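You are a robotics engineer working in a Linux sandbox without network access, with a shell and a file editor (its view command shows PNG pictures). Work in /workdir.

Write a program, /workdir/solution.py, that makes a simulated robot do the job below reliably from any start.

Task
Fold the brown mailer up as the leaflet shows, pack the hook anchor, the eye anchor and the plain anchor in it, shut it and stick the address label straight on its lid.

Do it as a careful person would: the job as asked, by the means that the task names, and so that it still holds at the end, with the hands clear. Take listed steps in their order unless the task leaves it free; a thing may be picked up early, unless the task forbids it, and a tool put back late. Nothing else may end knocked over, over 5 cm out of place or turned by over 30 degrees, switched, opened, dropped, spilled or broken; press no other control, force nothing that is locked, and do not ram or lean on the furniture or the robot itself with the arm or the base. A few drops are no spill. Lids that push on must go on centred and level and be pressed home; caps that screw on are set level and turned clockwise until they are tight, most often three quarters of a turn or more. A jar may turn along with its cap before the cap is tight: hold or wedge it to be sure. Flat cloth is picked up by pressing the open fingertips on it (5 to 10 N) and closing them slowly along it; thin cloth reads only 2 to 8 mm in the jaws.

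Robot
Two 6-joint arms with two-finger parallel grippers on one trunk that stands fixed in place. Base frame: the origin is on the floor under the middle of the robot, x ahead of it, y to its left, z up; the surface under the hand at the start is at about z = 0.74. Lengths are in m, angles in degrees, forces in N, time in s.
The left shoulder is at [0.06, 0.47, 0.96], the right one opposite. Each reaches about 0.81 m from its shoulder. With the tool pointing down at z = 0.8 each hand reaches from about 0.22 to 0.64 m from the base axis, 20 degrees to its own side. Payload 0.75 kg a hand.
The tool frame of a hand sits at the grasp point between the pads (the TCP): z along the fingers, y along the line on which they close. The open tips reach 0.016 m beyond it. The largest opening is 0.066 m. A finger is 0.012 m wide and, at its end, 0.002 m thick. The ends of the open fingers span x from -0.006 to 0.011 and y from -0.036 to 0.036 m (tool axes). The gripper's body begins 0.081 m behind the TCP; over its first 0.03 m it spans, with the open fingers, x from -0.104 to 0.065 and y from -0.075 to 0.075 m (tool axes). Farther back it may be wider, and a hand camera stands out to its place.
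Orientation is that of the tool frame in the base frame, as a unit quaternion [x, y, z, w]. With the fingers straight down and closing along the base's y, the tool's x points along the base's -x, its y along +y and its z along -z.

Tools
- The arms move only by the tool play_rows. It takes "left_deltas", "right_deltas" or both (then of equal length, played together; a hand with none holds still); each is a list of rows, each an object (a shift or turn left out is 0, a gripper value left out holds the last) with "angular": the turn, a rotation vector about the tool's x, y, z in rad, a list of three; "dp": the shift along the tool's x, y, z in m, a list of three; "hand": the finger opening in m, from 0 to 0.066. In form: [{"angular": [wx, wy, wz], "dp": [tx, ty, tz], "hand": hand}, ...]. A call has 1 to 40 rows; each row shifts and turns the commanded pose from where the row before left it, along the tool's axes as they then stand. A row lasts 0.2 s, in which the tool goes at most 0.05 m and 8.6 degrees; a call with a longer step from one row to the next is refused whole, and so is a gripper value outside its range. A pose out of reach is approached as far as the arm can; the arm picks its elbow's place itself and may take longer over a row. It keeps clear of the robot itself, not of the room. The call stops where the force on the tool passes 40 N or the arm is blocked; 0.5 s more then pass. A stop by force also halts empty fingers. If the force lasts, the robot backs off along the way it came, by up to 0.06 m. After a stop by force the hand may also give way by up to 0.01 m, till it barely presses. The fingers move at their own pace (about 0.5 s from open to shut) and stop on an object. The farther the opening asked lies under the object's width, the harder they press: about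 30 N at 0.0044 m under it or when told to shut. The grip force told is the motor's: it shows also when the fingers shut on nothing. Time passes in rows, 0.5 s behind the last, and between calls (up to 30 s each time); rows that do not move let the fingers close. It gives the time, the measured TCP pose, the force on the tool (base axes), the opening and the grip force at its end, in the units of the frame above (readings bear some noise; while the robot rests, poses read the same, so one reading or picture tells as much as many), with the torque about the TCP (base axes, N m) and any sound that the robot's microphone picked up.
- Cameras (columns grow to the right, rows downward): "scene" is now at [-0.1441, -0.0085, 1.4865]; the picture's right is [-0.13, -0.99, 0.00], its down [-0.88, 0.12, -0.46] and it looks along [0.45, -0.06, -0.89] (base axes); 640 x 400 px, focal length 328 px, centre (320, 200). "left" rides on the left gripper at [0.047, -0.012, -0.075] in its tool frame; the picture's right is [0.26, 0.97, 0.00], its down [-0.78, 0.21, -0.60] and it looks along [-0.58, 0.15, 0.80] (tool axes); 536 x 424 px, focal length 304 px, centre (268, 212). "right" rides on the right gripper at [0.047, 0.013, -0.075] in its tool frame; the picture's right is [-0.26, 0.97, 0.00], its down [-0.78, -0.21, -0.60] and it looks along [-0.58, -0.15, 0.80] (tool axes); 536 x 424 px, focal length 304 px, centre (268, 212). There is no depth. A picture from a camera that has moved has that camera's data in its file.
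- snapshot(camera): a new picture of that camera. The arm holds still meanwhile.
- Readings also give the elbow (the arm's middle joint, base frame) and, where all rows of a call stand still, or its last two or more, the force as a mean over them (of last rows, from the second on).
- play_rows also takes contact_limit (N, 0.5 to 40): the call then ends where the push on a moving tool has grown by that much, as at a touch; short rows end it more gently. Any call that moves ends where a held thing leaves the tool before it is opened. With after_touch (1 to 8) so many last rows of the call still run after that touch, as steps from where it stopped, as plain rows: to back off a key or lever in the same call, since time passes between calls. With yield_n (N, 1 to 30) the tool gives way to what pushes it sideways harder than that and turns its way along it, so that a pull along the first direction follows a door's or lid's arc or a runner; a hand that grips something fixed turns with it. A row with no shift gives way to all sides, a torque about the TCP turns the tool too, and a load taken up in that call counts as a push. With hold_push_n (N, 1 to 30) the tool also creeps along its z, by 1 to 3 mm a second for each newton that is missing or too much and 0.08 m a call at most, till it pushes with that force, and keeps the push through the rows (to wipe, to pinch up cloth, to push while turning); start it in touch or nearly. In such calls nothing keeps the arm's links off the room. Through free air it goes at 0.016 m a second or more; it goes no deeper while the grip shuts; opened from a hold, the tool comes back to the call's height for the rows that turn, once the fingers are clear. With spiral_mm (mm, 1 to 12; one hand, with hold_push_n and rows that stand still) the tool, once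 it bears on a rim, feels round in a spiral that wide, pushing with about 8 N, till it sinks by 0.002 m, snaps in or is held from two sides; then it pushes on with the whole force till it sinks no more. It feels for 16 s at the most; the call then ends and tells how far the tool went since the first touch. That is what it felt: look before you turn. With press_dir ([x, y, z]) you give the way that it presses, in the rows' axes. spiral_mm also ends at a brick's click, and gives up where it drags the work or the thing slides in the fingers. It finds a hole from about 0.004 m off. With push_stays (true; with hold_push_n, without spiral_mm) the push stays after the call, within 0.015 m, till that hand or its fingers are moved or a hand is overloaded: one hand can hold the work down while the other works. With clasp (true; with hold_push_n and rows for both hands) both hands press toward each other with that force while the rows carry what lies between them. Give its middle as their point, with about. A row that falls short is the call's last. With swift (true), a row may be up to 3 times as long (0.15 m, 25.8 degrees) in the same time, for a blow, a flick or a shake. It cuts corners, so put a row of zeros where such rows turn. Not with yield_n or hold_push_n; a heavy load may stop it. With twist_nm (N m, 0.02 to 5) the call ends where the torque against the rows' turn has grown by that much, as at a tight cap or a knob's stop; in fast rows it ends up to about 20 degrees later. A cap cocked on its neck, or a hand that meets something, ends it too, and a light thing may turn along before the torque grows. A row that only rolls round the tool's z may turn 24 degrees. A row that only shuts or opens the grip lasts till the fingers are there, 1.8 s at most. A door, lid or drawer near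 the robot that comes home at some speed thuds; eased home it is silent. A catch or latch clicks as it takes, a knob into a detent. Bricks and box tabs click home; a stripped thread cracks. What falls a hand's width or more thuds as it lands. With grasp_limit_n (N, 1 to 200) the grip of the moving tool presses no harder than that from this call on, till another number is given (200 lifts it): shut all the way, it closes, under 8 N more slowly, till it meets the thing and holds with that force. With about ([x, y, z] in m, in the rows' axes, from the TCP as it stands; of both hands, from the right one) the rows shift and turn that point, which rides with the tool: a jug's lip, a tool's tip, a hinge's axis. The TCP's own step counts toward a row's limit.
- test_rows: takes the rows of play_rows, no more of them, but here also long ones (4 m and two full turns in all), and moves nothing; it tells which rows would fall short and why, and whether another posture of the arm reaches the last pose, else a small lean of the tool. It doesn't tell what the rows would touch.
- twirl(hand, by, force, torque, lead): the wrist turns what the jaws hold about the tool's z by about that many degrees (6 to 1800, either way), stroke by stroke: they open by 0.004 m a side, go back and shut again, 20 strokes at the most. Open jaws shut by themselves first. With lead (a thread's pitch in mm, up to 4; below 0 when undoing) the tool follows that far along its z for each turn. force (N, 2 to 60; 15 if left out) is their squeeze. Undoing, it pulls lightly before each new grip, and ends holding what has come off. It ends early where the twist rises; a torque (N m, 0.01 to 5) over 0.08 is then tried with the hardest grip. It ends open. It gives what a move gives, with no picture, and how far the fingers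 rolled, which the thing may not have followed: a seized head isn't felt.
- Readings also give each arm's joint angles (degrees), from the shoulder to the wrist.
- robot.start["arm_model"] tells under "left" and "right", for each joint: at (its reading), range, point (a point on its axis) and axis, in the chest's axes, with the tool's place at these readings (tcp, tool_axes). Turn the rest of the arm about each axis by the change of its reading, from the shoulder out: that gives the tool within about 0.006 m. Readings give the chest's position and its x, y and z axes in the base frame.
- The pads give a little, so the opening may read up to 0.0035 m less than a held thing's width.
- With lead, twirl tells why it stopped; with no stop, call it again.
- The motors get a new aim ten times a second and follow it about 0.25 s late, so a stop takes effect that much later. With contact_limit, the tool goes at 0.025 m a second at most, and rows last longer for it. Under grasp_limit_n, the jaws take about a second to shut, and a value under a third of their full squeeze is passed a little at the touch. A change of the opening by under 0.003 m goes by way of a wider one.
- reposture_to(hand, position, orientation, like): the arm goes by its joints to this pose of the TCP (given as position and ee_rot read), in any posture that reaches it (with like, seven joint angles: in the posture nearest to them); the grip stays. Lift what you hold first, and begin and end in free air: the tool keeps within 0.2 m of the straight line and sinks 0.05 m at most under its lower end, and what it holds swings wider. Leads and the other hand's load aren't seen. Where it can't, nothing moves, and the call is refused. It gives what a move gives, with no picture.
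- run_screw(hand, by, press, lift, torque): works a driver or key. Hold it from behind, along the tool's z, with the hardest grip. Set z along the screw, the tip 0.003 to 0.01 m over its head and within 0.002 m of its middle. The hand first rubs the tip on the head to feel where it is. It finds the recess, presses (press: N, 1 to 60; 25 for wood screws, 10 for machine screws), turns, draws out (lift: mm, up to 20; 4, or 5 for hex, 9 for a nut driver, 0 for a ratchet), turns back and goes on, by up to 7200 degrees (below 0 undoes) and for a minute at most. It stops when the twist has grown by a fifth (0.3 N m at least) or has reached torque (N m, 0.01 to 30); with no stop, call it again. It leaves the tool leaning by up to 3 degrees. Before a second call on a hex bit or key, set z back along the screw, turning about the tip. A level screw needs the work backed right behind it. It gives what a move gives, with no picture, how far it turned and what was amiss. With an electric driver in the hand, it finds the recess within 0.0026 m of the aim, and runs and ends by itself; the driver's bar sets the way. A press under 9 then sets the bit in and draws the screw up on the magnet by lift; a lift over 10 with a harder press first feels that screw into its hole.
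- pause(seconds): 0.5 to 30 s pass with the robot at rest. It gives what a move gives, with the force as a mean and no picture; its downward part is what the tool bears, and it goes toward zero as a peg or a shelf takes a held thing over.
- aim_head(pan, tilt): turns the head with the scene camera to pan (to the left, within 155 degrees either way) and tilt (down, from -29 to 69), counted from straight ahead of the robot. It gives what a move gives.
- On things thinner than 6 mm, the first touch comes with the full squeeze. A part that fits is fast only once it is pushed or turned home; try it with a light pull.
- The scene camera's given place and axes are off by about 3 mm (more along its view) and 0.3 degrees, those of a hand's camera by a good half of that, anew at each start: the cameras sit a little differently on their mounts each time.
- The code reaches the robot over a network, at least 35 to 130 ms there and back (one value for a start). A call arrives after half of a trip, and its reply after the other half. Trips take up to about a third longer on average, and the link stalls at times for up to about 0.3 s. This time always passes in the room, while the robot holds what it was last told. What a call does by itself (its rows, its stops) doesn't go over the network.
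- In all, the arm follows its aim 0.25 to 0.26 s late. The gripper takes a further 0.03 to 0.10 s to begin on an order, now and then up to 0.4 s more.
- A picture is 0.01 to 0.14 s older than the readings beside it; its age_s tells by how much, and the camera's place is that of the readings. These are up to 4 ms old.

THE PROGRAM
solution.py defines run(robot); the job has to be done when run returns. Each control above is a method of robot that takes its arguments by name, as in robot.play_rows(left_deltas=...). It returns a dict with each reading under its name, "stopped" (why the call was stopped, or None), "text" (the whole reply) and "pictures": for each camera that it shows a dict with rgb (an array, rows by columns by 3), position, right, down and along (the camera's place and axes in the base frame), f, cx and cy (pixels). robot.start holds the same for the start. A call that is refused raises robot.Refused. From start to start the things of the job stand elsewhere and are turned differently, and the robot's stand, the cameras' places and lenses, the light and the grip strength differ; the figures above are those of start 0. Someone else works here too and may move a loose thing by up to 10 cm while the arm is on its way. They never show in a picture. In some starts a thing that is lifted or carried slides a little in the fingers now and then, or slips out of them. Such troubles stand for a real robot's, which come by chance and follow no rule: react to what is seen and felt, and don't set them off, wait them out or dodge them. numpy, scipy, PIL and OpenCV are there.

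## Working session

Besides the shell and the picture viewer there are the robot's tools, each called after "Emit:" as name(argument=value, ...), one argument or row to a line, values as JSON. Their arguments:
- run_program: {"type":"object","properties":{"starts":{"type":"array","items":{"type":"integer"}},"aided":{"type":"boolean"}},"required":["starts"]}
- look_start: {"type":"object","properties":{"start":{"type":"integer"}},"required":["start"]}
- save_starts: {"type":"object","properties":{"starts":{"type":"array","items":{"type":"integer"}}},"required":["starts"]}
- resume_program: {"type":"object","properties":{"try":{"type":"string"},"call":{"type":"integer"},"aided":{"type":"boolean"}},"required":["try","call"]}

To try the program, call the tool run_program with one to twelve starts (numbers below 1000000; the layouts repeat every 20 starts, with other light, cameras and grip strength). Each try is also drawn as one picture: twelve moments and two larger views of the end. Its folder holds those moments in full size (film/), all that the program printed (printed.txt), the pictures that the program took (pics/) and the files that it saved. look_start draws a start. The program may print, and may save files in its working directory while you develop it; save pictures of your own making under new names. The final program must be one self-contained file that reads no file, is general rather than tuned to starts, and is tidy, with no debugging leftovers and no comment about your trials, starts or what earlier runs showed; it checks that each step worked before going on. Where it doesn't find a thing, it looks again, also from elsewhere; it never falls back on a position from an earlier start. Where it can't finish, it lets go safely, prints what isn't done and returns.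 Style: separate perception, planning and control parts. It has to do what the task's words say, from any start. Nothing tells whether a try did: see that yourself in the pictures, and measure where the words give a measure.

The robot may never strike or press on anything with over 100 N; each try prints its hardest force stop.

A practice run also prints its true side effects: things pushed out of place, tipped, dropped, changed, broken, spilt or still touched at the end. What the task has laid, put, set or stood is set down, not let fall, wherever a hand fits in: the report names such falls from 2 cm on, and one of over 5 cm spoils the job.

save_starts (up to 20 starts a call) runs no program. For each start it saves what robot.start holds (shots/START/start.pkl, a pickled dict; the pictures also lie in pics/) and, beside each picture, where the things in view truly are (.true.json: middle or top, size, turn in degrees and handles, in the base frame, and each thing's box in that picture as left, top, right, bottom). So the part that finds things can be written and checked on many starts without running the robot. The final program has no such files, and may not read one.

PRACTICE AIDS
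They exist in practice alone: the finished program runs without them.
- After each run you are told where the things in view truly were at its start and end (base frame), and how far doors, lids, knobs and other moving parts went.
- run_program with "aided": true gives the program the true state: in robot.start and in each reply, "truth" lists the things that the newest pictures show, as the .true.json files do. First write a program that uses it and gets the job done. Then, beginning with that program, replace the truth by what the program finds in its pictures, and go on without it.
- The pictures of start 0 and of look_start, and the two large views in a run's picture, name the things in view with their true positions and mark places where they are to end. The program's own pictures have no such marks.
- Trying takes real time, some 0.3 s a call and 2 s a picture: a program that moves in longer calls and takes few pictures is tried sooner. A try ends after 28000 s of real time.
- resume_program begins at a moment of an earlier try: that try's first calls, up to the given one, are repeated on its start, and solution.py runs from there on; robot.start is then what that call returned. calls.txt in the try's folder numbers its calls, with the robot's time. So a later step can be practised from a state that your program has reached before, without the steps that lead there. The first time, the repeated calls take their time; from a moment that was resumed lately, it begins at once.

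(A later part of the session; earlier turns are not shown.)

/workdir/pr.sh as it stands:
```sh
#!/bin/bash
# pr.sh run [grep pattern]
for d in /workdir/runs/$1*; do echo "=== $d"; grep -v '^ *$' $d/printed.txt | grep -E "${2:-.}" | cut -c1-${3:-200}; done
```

```bash
cd /workdir; ./pr.sh 063 'variant|peek|clicks|Trying|^END' 150 | cut -c1-130
```

```text
=== /workdir/runs/063_start0
variant A
41   peek swing F=147 B=0 rfe=-27 rbe=0~
83   peek swing F=86~ B=46~ Lid=-0~ rfe=1 rbe=-22
166   peek before roll F=87 B=87 Lid=1 rfe=88 rbe=90
   clicks 2
238   peek before roll F=87 B=86 Lid=0~ rfe=90~ rbe=90
   clicks 2
Trying to pack the eye anchor: a hand was stopped on its way.
Trying to pack the eye anchor: the mailer does not look as expected.
END 332 step 9/17 t=955 ['pack the eye anchor x2 FAILED']
=== /workdir/runs/063_start13
variant D
41   peek swing F=146 B=0 rfe=-22 rbe=0~
79   peek swing F=85~ B=37~ Lid=0~ rfe=0 rbe=-20
151   peek before roll F=86 B=88 Lid=1 rfe=90 rbe=89
   clicks 2
216   peek before roll F=86 B=84 Lid=1~ rfe=90~ rbe=90
   clicks 2
Trying to pack the eye anchor: a hand was stopped on its way.
Trying to pack the eye anchor: the anchor is not where it was.
END 306 step 9/17 t=909 ['pack the eye anchor x2 FAILED']
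=== /workdir/runs/063_start16
variant E
41   peek swing F=147 B=0 Lid=0~ rfe=-26 rbe=0
97   peek swing F=86~ B=46~ Lid=-0~ rfe=2 rbe=-23
173   peek before roll F=86 B=88 Lid=2 rfe=86 rbe=88
   clicks 2
241   peek before roll F=86 B=86 Lid=0~ rfe=90~ rbe=90
   clicks 2
Trying to pack the hook anchor: the anchor is not in the fingers.
Trying to pack the hook anchor: the anchor is not in the fingers.
END 292 step 8/17 t=876 ['pack the hook anchor x2 FAILED']
=== /workdir/runs/063_start18
variant A
41   peek swing F=147 B=0 Lid=-0~ rfe=-25 rbe=0
79   peek swing F=86~ B=46~ Lid=0~ rfe=2 rbe=-21
151   peek before roll F=86 B=87 Lid=1 rfe=87 rbe=88
   clicks 2
223   peek before roll F=86 B=86 Lid=1 rfe=90~ rbe=90
   clicks 2
Trying to pack the eye anchor: a hand was stopped on its way.
Trying to pack the eye anchor: the mailer does not look as expected.
END 291 step 9/17 t=864 ['pack the eye anchor x2 FAILED']
=== /workdir/runs/063_start19
variant F
41   peek swing F=146 B=0 Lid=0~ rfe=-22 rbe=0~
83   peek swing F=86~ B=35~ Lid=0~ rfe=-1 rbe=-20
166   peek before roll F=87 B=86 Lid=1 rfe=91 rbe=89
   clicks 2
254   peek before roll F=87 B=86 Lid=0~ rfe=90~ rbe=90
   clicks 2
Trying to pack the eye anchor: a hand was stopped on its way.
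Trying to pack the eye anchor: a hand was stopped on its way.
END 359 step 9/17 t=1062 ['pack the eye anchor x2 FAILED']
=== /workdir/runs/063_start2
variant B
49   peek swing F=145 B=0 Lid=-0~ rfe=-22 rbe=0~
80   peek swing F=85~ B=40~ Lid=-0~ rfe=3 rbe=-12
212   peek before roll F=86 B=83 Lid=1 rfe=90 rbe=89
   clicks 2
295   peek before roll F=85 B=84 Lid=0~ rfe=90~ rbe=90
   clicks 2
Trying to stick the label on: the mailer does not look as expected.
Trying to stick the label on: the mailer does not look as expected.
END 428 step 15/17 t=1378 ['stick the label on x2 FAILED']
=== /workdir/runs/063_start3
variant C
41   peek swing F=148 B=0 Lid=0~ rfe=-28 rbe=0~
72   peek swing F=86~ B=46~ Lid=-0~ rfe=-4 rbe=-25
180   peek before roll F=87 B=88 Lid=2 rfe=89 rbe=90
   clicks 2
253   peek before roll F=87 B=88 Lid=0 rfe=90~ rbe=90~
   clicks 2
Trying to pack the eye anchor: a hand was stopped on its way.
Trying to pack the eye anchor: the anchor is not where it was.
END 323 step 9/17 t=968 ['pack the eye anchor x2 FAILED']
=== /workdir/runs/063_start4
variant D
41   peek swing F=147 B=0 Lid=-0~ rfe=-27 rbe=0~
84   peek swing F=86~ B=46~ Lid=-0~ rfe=-1 rbe=-24
170   peek before roll F=86 B=88 Lid=2 rfe=88 rbe=88
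   clicks 2
247   peek before roll F=86 B=88 Lid=0~ rfe=90~ rbe=90
   clicks 2
Trying to pack the eye anchor: a hand was stopped on its way.
Trying to pack the eye anchor: a hand was stopped on its way.
END 346 step 9/17 t=1017 ['pack the eye anchor x2 FAILED']
=== /workdir/runs/063_start5
variant E
41   peek swing F=145 B=0 rfe=-20 rbe=0~
83   peek swing F=85~ B=34~ Lid=0~ rfe=-2 rbe=-20
180   peek before roll F=85 B=87 Lid=1 rfe=88 rbe=90
   clicks 2
246   peek before roll F=86 B=87 Lid=1~ rfe=90~ rbe=90
   clicks 2
Trying to pack the plain anchor: the anchor is not in the fingers.
Trying to pack the plain anchor: a hand was stopped on its way.
END 332 step 10/17 t=1048 ['pack the plain anchor x2 FAILED']
=== /workdir/runs/063_start7
variant F
41   peek swing F=147 B=0 Lid=-0~ rfe=-27 rbe=0
72   peek swing F=87~ B=46~ Lid=-0~ rfe=-2 rbe=-22
144   peek before roll F=88 B=87 Lid=1 rfe=87 rbe=92
   clicks 2
209   peek before roll F=87 B=87 Lid=1~ rfe=90~ rbe=90
   clicks 2
Trying to pack the eye anchor: a hand was stopped on its way.
Trying to stick the label on: the label is not where it was.
Trying to stick the label on: the label is not where it was.
END 368 step 15/17 t=1065 ['pack the eye anchor x2', 'stick the label on x2 FAILED']
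=== /workdir/runs/063_start8
variant B
33   peek swing F=147 B=0 Lid=0~ rfe=-26 rbe=0~
75   peek swing F=86~ B=46~ Lid=-0~ rfe=1 rbe=-21
160   peek before roll F=87 B=86 Lid=1 rfe=88 rbe=89
   clicks 2
232   peek before roll F=86 B=86 Lid=1~ rfe=90~ rbe=90
   clicks 2
Trying to pack the eye anchor: a hand was stopped on its way.
Trying to pack the eye anchor: the anchor is not where it was.
END 323 step 9/17 t=948 ['pack the eye anchor x2 FAILED']
=== /workdir/runs/063_start9
variant C
41   peek swing F=147 B=0 Lid=-0~ rfe=-27 rbe=0
72   peek swing F=86~ B=39~ Lid=-0~ rfe=-3 rbe=-24
155   peek before roll F=87 B=88 Lid=1 rfe=88 rbe=91
   clicks 2
229   peek before roll F=83 B=87 Lid=-1~ rfe=90~ rbe=90
   clicks 2
Trying to pack the eye anchor: a hand was stopped on its way.
Trying to pack the eye anchor: a hand was stopped on its way.
END 326 step 9/17 t=951 ['pack the eye anchor x2 FAILED']
```

```bash
cd /workdir; cat src/b_things.py
```

```text
# ======================================================================================
# Perception: the tray, the anchors and the label
# ======================================================================================

def ramp(x, low, high):
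    return np.clip((x - low) / (high - low), 0, 1).astype(np.float32)


class Colours:
    """How much each pixel looks like one material or another, with the wood as reference."""

    def __init__(self, view):
        log = np.log(cv2.GaussianBlur(view.rgb, (0, 0), 0.6) + 6)
        warmth, green, light = log @ [1, 0, -1], log @ [-0.65, 1, -0.35], log @ [0, 1, 0]
        wood = (warmth > 0.2) & (warmth < 0.85) & (light > np.log(70)) & (np.abs(green) < 0.08)
        wood = wood if wood.any() else light > 0
        warmth, green, light = (x - np.median(x[wood]) for x in (warmth, green, light))
        neutral = ramp(-warmth, 0.15, 0.35) * (1 - ramp(-warmth, 1.1, 1.3))
        self.orange = ramp(warmth, 0.25, 0.45) * ramp(-green, 0.02, 0.07)
        self.brass = ramp(green, -0.09, 0.1) * ramp(warmth, -0.3, -0.1) * ramp(light, -1.8, -1.4)
        self.silver = neutral * ramp(light, -0.85, -0.55)
        self.white = neutral * ramp(light, -0.15, 0.15)
        self.dark = neutral * ramp(-light, 0.2, 0.5)


def block(x, y, x0, x1, half):
    return (x > x0) & (x < x1) & (np.abs(y) < half)


def bolt(x, y):
    """An anchor without ring, about the point where it is gripped; its head lies along x."""
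    return block(x, y, -33, 27, 7) | block(x, y, 27, 38, 10) | block(x, y, 38, 48, 5)


def ringed_bolt(x, y):
    return bolt(x, y) | (np.abs(np.hypot(x - 65, y) - 14.5) < 4)


def label(x, y):
    """The label about its middle; its free end on the feeder lies along -x."""
    return block(x, y, -40, 40, 27.5)


def feeder_top(x, y):
    return block(x, y, -16, 102, 60)


Anchor = namedtuple('Anchor', 'name metal shape length')
ANCHORS = (Anchor('hook', 'brass', ringed_bolt, 116), Anchor('eye', 'silver', ringed_bolt, 116),
           Anchor('plain', 'silver', bolt, 80))
GRIP = 33.0             # from an anchor's tip to where it is gripped
FEEDER_TOP, TRAY_RIM = 75.0, 16.0


def pattern(shape, step, ground=None):
    """Weights on a grid: 1 in all on a shape, -1 in all on its ground or else around it."""
    cells = np.arange(-round(120 / step), round(120 / step) + 1) * step
    x, y = np.meshgrid(cells, cells, indexing='ij')
    on = shape(x, y)
    distance = ndimage.distance_transform_edt(~on) * step
    off = ground(x, y) & ~on if ground else (distance > 0) & (distance < 7)
    weights = on / on.sum() - off / off.sum()
    rows, columns = (np.flatnonzero(weights.any(axis)) for axis in (1, 0))
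    return (weights[rows[0]:rows[-1] + 1, columns[0]:columns[-1] + 1].astype(np.float32),
            cells[[rows[0], columns[0]]])


def match(view, evidence, weights, around, reach, turns, step):
    """The best fit of a pattern in the plane of `around`, and its score."""
    weights, corner = weights
    slack, best = int(reach / step), (-np.inf, around)
    cells = [corner[k] + step * np.arange(-slack, weights.shape[k] + slack) for k in (0, 1)]
    grid = np.stack(np.meshgrid(*cells, [0], indexing='ij'), -1)[:, :, 0]
    for angle in turns:
        frame = around @ planar(0, 0, angle)
        image = view.sample(evidence, view.project(frame(grid)), 0)
        _, score, _, (j, i) = cv2.minMaxLoc(cv2.matchTemplate(image, weights, cv2.TM_CCORR))
        if score > best[0]:
            best = score, Pose(frame(step * vec(i - slack, j - slack, 0)), frame.R)
    return best


def spot(view, evidence, shape, around, reach, spin, ground=None):
    """Finds a flat shape within `reach` mm and `spin` degrees of a pose: (score, pose)."""
    _, rough = match(view, evidence, pattern(shape, 3, ground), around, reach,
                     np.arange(-spin, spin + 1, 6), 3)
    return match(view, evidence, pattern(shape, 0.75, ground), rough, 5, np.arange(-6, 6.1, 0.75), 0.75)


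def find_tray(view):
    """The block that the tray takes up."""
    orange = cv2.morphologyEx((Colours(view).orange > 0.5).astype(np.uint8), cv2.MORPH_CLOSE,
                              np.ones((5, 5)))
    outlines, _ = cv2.findContours(orange, cv2.RETR_EXTERNAL, cv2.CHAIN_APPROX_SIMPLE)
    if not outlines:
        return None
    corners = view.cast(max(outlines, key=cv2.contourArea)[:, 0], TABLE + 12)[:, :2]
    middle, size, yaw = cv2.minAreaRect(corners.astype(np.float32))
    if min(size) < 140 or max(size) > 280:
        return None
    return Block(on_table(*middle, yaw), vec(*size) / 2, TRAY_RIM)


def find_feeder(view, around=on_table(420, 0, 0, FEEDER_TOP), reach=450, spin=180):
    """The pose of the label on its feeder."""
    colours = Colours(view)
    score, pose = spot(view, colours.white - colours.dark, label, around, reach, spin, feeder_top)
    return pose if score > 1.2 else None


def find_anchor(view, anchor, around, reach, shun=()):
    """How sure an anchor is, and its pose: on the level of `around`, not in a shunned block."""
    evidence = getattr(Colours(view), anchor.metal)
    width = int(42 * view.f / np.linalg.norm(around.p - view.pose.p))
    evidence = cv2.morphologyEx(evidence, cv2.MORPH_TOPHAT, np.ones((width, width)))
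    points = view.cast(np.indices(evidence.shape)[::-1].transpose(1, 2, 0), around.p[2])
    allowed = np.linalg.norm(points - around.p, axis=2) < reach + 85
    for place in shun:
        allowed &= place.distance(points) > 0
    score, pose = spot(view, evidence * allowed, anchor.shape, around, reach, 180)
    return score, spot(view, evidence, bolt, pose, 3, 6)[1]


def find_label(view, planes, reach, spin):
    """The label's pose in the one of these planes where it fits best; None if in none."""
    white = Colours(view).white
    score, pose = max((spot(view, white, label, plane, reach, spin) for plane in planes),
                      key=lambda found: found[0])
    return pose if score > 0.55 else None
```

```bash
cd /workdir; for n in 7 2; do echo "=== $n"; grep -v '^ *$' runs/063_start$n/printed.txt | sed -n '/seat the sides/,$p' | cut -c1-170; done
```

```text
=== 7
## 214 seat the sides t=678
216 search ok 0.83/79 err(-5.1,0.9,0.3,0.3) at(378,-97,-8) 2s
218 right ok 0.81/72 err(-4.8,0.5,0.3,0.3) at(378,-97,-8)
220   work seat_sides:2151 r(12,-23,33) e(-0.1,-0.4,-0.6) F(-5,-10,1) w8.3 box(14,71,7) tilt1
223 search ok 0.88/76 err(-5.6,1.8,0.3,0.3) at(397,-27,-1) 2s
226 left ok 0.69/69 err(-5.9,1.7,0.3,0.7) at(397,-27,-1)
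227 right ok 0.74/82 err(-6.1,1.5,0.3,0.4) at(397,-27,-1)
229   work seat_sides:2153 l(-8,90,62) e(-0.3,-0.9,1.4) F(-3,2,22) w2.5 r(-8,-92,63) e(-0.5,-0.9,1.5) F(1,4,26) w2.9
## 230 pack the hook anchor t=726
234 search ok 0.87/76 err(-6.2,1.9,0.3,0.3) at(397,-27,-1) Rt86/81 2s
235 find_anchor 0.30 [ 389. -293.  756.] err(-1.1,-6.5,1.0,-5.8)
237 find_anchor 0.72 [ 392. -286.  756.] err(-7.9,-4.2,1.0,-0.6)
239   near pack:2163 r(1,1,23) e(0.8,4.0,-0.4) F(4,-6,3) w35.9
240   work pack:2163 r(-1,2,11) e(-1.0,2.2,0.9) F(2,-4,3) w13.0
243 right ok 0.80/46 err(-5.8,1.9,0.1,1.2) at(397,-27,-1) Rt86/81
245   work pack:2169 r(29,19,10) e(0.4,1.6,2.5) F(-8,-12,6) w12.9
## 246 pack the eye anchor t=762
248 search ok 0.89/76 err(-5.3,2.3,0.1,0.1) at(396,-28,-1) Rt86/81 2s
249 find_anchor 0.49 [ 456. -295.  756.] err(0.6,-5.1,1.0,-1.8)
251 find_anchor 0.75 [ 456. -293.  756.] err(-0.9,-4.7,1.0,1.2)
254   work pack:2163 r(-1,1,11) e(-0.8,0.8,1.2) F(2,-3,4) w21.2
  ~~ 256 right off [  5.3   0.6 -31.4] [-1.3  1.3  0.1]
  !! 257 stopped in row 3 (right hand): the force on the tool passed its limit at 41 N (the readings are from after the stop); the commande []
261   work pack:2173 r(1,-1,11) e(0.6,-1.4,0.8) F(4,-9,7) w21.4
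Trying to pack the eye anchor: a hand was stopped on its way.
269 search ok 0.82/75 err(-2.6,5.6,0.1,-0.0) at(448,19,25) 2s
272 right ok 0.77/64 err(-4.2,5.3,0.2,0.1) at(448,19,25) B87/86
274   work pack:2160 r(-114,-103,32) e(0.3,0.4,-2.4) F(12,4,-5) w8.4
277 search ok 0.88/77 err(-5.4,2.5,0.2,-0.0) at(397,-28,0) 2s
279 right ok 0.76/118 err(-6.0,2.7,0.3,0.1) at(397,-28,0)
280 find_anchor 0.00 [321.  37. 751.] err(-320.2,-166.7,-3.7,-161.4)
282 find_anchor 0.27 [ 519. -290.  756.] err(-11.3,58.8,1.0,-0.8)
286 find_anchor 0.53 [ 521. -298.  756.] err(-3.0,61.8,1.0,2.2)
289   work pack:2163 r(-4,1,12) e(-3.6,0.5,2.1) F(-0,3,5) w12.7
292 right ok 0.92/49 err(-6.4,4.7,0.2,0.2) at(397,-28,0)
294   work pack:2169 r(-14,16,9) e(-1.7,-0.5,2.2) F(-7,-11,6) w12.7
## 295 pack the plain anchor t=867
297 search ok 0.87/77 err(-5.6,2.6,0.2,-0.1) at(397,-28,0) 2s
298 find_anchor 0.52 [ 449. -317.  756.] err(306.5,61.2,4.0,169.8)
300 find_anchor 0.80 [ 454. -291.  756.] err(280.5,66.1,4.0,-7.2)
303   work pack:2163 r(0,-2,8) e(0.3,-1.6,-1.6) F(0,-1,5) w13.0
306 right ok 0.83/47 err(-6.4,5.0,0.2,0.3) at(397,-28,0)
308   work pack:2169 r(9,33,9) e(0.8,0.9,2.0) F(-8,-13,4) w12.9
## 309 bend the wings t=902
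311 search ok 0.89/74 err(-5.5,2.3,0.2,0.2) at(397,-28,0) 2s
313 left ok 0.84/98 err(-5.7,2.9,0.3,-0.3) at(397,-28,0)
314 right ok 0.77/95 err(-5.8,2.6,0.3,-0.2) at(397,-28,0)
315   near bend_wings:2222 l(66,116,127) e(-1.1,0.7,-3.8) F(-0,2,3) w40.1 r(67,-114,130) e(0.0,1.2,-1.0) F(2,0,4) w39.8
317   work bend_wings:2222 l(38,101,129) e(-5.1,-0.7,-4.2) F(8,-12,2) w2.1 r(40,-102,131) e(-3.2,0.0,-2.2) F(1,2,2) w2.0 lw=59 rw=58
319 left ok 0.74/104 err(-7.9,3.0,0.3,-1.0) at(398,-28,0) lw59/57 rw50/56
320 right ok 0.74/104 err(-6.7,1.8,0.4,-1.0) at(398,-28,0)
## 320 bend the flap t=930
322 search ok 0.87/67 err(-6.7,1.4,0.4,-0.0) at(398,-28,0) 2s
324 right ok 0.89/79 err(-7.8,1.4,0.4,0.1) at(398,-28,0)
327   work bend_flap:2253 r(47,-40,163) e(4.0,0.3,0.4) F(-2,1,10) w2.1 T=109
329 right ok 0.83/51 err(-7.6,-0.2,0.3,0.6) at(399,-27,-1) T62/62
## 329 square the wings t=960
331 search ok 0.84/66 err(-6.9,1.2,0.3,0.0) at(399,-27,-1) 3s
333 left ok 0.76/42 err(-6.0,0.9,0.4,-0.2) at(399,-27,-1)
334 right ok 0.78/37 err(-6.3,1.0,0.4,0.0) at(399,-27,-1)
336   work square_wings:2225 l(67,63,115) e(7.0,8.0,-1.0) F(-5,9,4) w6.3 r(67,-63,114) e(7.0,-8.3,-1.4) F(-5,-8,4) w5.7 lw=172 rw=172
338 left ok 0.79/97 err(-5.4,1.2,0.3,0.5) at(399,-27,-1) lw104/99 rw91/99?
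339 right ok 0.81/101 err(-6.6,1.3,0.2,0.1) at(399,-27,-1) rw102/99
## 339 shut the lid t=988
341 search ok 0.87/67 err(-7.2,0.6,0.2,-0.0) at(399,-27,-1) 2s
343 right ok 0.79/109 err(-7.8,0.8,0.3,-0.0) at(399,-27,-1) B86/85
344   near shut_lid:2264 r(78,-17,200) e(-2.0,-1.3,-3.8) F(-15,-13,-4) w48.0
346   work shut_lid:2266 r(-46,-11,58) e(5.6,-1.2,-2.8) F(-1,-2,5) w60.7 Lid=91
349 right ok 0.72/91 err(-8.8,1.0,0.3,0.5) at(404,-24,0) B89/91 Lid92/91 lw90/98 rw90/98
## 349 stick the label on t=1028
351 search ok 0.77/47 err(-9.2,-1.3,0.3,-0.5) at(404,-24,0) rw90/98 2s
354 find_feeder 0.00 None 
Trying to stick the label on: the label is not where it was.
359   hover park:1914 l(328,419,1001) e(-2.4,-1.4,1.0) F(6,-2,2) w66.0 r(335,-421,1013) e(5.5,-1.1,12.6) F(-0,0,-2) w66.0
360 search ok 0.75/47 err(-9.2,1.4,0.3,-0.8) at(404,-24,0) rw90/98 3s
363 find_feeder 0.00 None 
Trying to stick the label on: the label is not where it was.
368   hover _run_module_as_main:203 l(329,422,998) e(-1.2,2.3,-1.6) F(7,-2,1) w66.0 r(336,-421,1014) e(5.7,-1.3,13.6) F(1,0,-0) w66.0
END 368 step 15/17 t=1065 ['pack the eye anchor x2', 'stick the label on x2 FAILED']
=== 2
## 300 seat the sides t=1040
304 search ok 0.87/91 err(-1.7,-0.2,1.5,0.0) at(351,-81,6) Rt82/76 Ri98/103 3s
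307 right ok 0.83/63 err(-1.9,-0.0,1.5,0.0) at(351,-81,6) Rt82/76 Ri98/103
309   work seat_sides:2151 r(28,-42,34) e(-1.2,0.0,0.4) F(-8,-6,2) w8.2 box(48,52,-6) tilt1
314 search ok 0.89/83 err(-2.1,-0.2,1.5,0.0) at(391,-25,0) Rt82/76 Ri98/104 3s
317 left ok 0.72/73 err(-2.5,-0.1,1.6,0.3) at(391,-25,0) Rt82/76 Ri98/104
318 right ok 0.73/68 err(-2.4,0.0,1.6,0.3) at(391,-25,0) Rt82/76 Ri98/104
320   work seat_sides:2153 l(-6,91,63) e(2.3,0.3,1.8) F(1,-2,24) w2.6 r(-9,-91,62) e(-1.1,0.3,0.8) F(-1,0,21) w2.4
## 321 pack the hook anchor t=1093
325 search ok 0.89/84 err(-1.8,0.2,1.6,-0.0) at(391,-25,0) 3s
326 find_anchor 0.39 [ 336. -343.  756.] err(2.6,-3.4,1.0,-4.8)
328 find_anchor 0.68 [ 336. -335.  756.] err(-5.6,-2.6,1.0,-1.1)
331   work pack:2163 r(-1,0,9) e(-1.4,0.0,-0.9) F(1,1,4) w13.0
334 right ok 0.71/36 err(-0.5,2.0,1.4,0.6) at(391,-25,0)
336   work pack:2169 r(29,18,8) e(-0.2,1.3,0.7) F(-7,-12,4) w13.0
## 337 pack the eye anchor t=1133
339 search ok 0.87/84 err(-1.7,-0.2,1.4,-0.7) at(390,-25,1) 3s
340 find_anchor 0.56 [ 403. -337.  756.] err(3.7,-1.8,1.0,-2.8)
342 find_anchor 0.80 [ 399. -335.  756.] err(0.9,-5.2,1.0,1.0)
345   work pack:2163 r(-3,0,10) e(-2.6,0.3,-0.4) F(1,-1,3) w13.1
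348 right ok 0.72/53 err(-1.5,-0.9,1.3,1.4) at(390,-25,1)
350   work pack:2169 r(-11,16,7) e(1.0,-1.0,-0.2) F(3,7,5) w13.1
## 351 pack the plain anchor t=1166
353 search ok 0.86/84 err(-1.3,0.3,1.3,-0.8) at(390,-25,1) 3s
354 find_anchor 0.75 [ 465. -327.  756.] err(1.0,-3.1,0.0,0.1)
356 find_anchor 0.83 [ 464. -327.  756.] err(0.2,-4.6,0.0,-0.7)
359   work pack:2163 r(-3,-0,9) e(-2.5,-0.0,-0.7) F(-1,2,4) w13.1
362 right ok 0.87/44 err(-2.8,0.8,1.3,-0.6) at(390,-25,1)
364   work pack:2169 r(8,32,7) e(-0.5,-0.0,0.1) F(-8,-13,3) w13.1
## 365 bend the wings t=1198
367 search ok 0.87/84 err(-1.8,0.0,1.3,-0.8) at(390,-25,1) 2s
369 left ok 0.77/101 err(-2.1,-0.0,1.3,-0.8) at(390,-25,1)
370 right ok 0.71/110 err(-2.7,-0.3,1.3,-1.0) at(390,-25,1)
373   work bend_wings:2222 l(46,102,131) e(-3.3,-0.0,-3.0) F(7,-11,4) w2.4 r(44,-102,129) e(-4.8,-0.4,-4.1) F(-2,-1,1) w2.0 lw=58 rw=57
375 left ok 0.75/104 err(-2.1,0.2,1.3,-0.1) at(390,-24,0) lw65/57 rw55/57
376 right ok 0.71/108 err(-3.0,-1.0,1.4,-0.4) at(390,-24,0) lw62/57
## 376 bend the flap t=1227
378 search ok 0.80/76 err(-2.5,-1.4,1.4,-0.2) at(390,-24,0) 3s
380 right ok 0.82/81 err(-2.8,-1.3,1.3,-0.2) at(390,-24,0)
383   work bend_flap:2253 r(55,-40,160) e(4.9,-0.4,-2.5) F(-3,-2,9) w2.0 T=108
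385 right ok 0.85/46 err(-3.9,-2.5,1.3,1.5) at(393,-23,-1) T61/62
## 385 square the wings t=1258
389 search ok 0.85/75 err(-1.9,-0.8,1.3,-0.5) at(393,-23,-1) 3s
391 left ok 0.71/56 err(-1.8,-1.1,1.2,-0.7) at(393,-23,-1)
392 right ok 0.73/51 err(-1.8,-1.3,1.2,-0.7) at(393,-23,-1)
394   work square_wings:2225 l(71,61,113) e(5.8,5.8,-2.4) F(-9,8,4) w5.8 r(71,-61,113) e(5.8,-6.3,-2.2) F(-6,-8,4) w6.1 lw=172 rw=172 box(2,1,-0) tilt1
396 left ok 0.78/101 err(-3.5,-2.1,1.2,0.3) at(396,-22,-2) lw105/98 rw90/98?
397 right ok 0.76/104 err(-4.3,-1.5,1.2,0.1) at(396,-22,-2) lw103/98 rw104/98
## 397 shut the lid t=1289
399 search ok 0.84/73 err(-2.8,-1.5,1.2,-0.1) at(396,-22,-2) lw103/98 rw103/98 3s
401 right ok 0.76/111 err(-3.5,-2.2,1.2,-0.1) at(396,-22,-2) rw103/98
404   work shut_lid:2266 r(-47,-12,64) e(4.2,-1.7,3.4) F(-3,-3,11) w60.4 Lid=85
407 right ok 0.56/93 err(-2.4,0.0,1.1,0.2) at(399,-23,-1) B89/91 Lid92/53 T90/49 rw90/98
## 407 stick the label on t=1332
409 search ok 0.70/52 err(-4.1,-1.2,1.1,-2.1) at(399,-23,-1) rw90/98 2s
412 find_feeder 0.00 [463. 270. 815.] err(-0.5,2.0,0.0,0.5)
414   work stick_label:2288 l(-24,-3,7) e(3.5,-2.5,6.6) F(-7,3,12) w0.5
417 right NO 0.22/48 err(-4.1,-1.2,1.1,-2.1) at(399,-23,-1) F90/85 Lid90/53 T90/49
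417 right NO 0.22/48 err(-4.1,-1.2,1.1,-2.1) at(399,-23,-1) F90/85 Lid90/53 T90/49
Trying to stick the label on: the mailer does not look as expected.
422 search ok 0.75/52 err(-4.1,-0.9,1.1,-1.6) at(399,-23,-1) F90/85 Lid90/53 T90/49 2s
422 find_feeder 0.00 None 
424 right NO 0.22/48 err(-4.1,-0.9,1.1,-1.6) at(399,-23,-1) F90/85 Lid90/53 T90/49
424 right NO 0.23/48 err(-4.1,-0.9,1.1,-1.6) at(399,-23,-1) F90/85 Lid90/53 T90/49
Trying to stick the label on: the mailer does not look as expected.
END 428 step 15/17 t=1378 ['stick the label on x2 FAILED']
```

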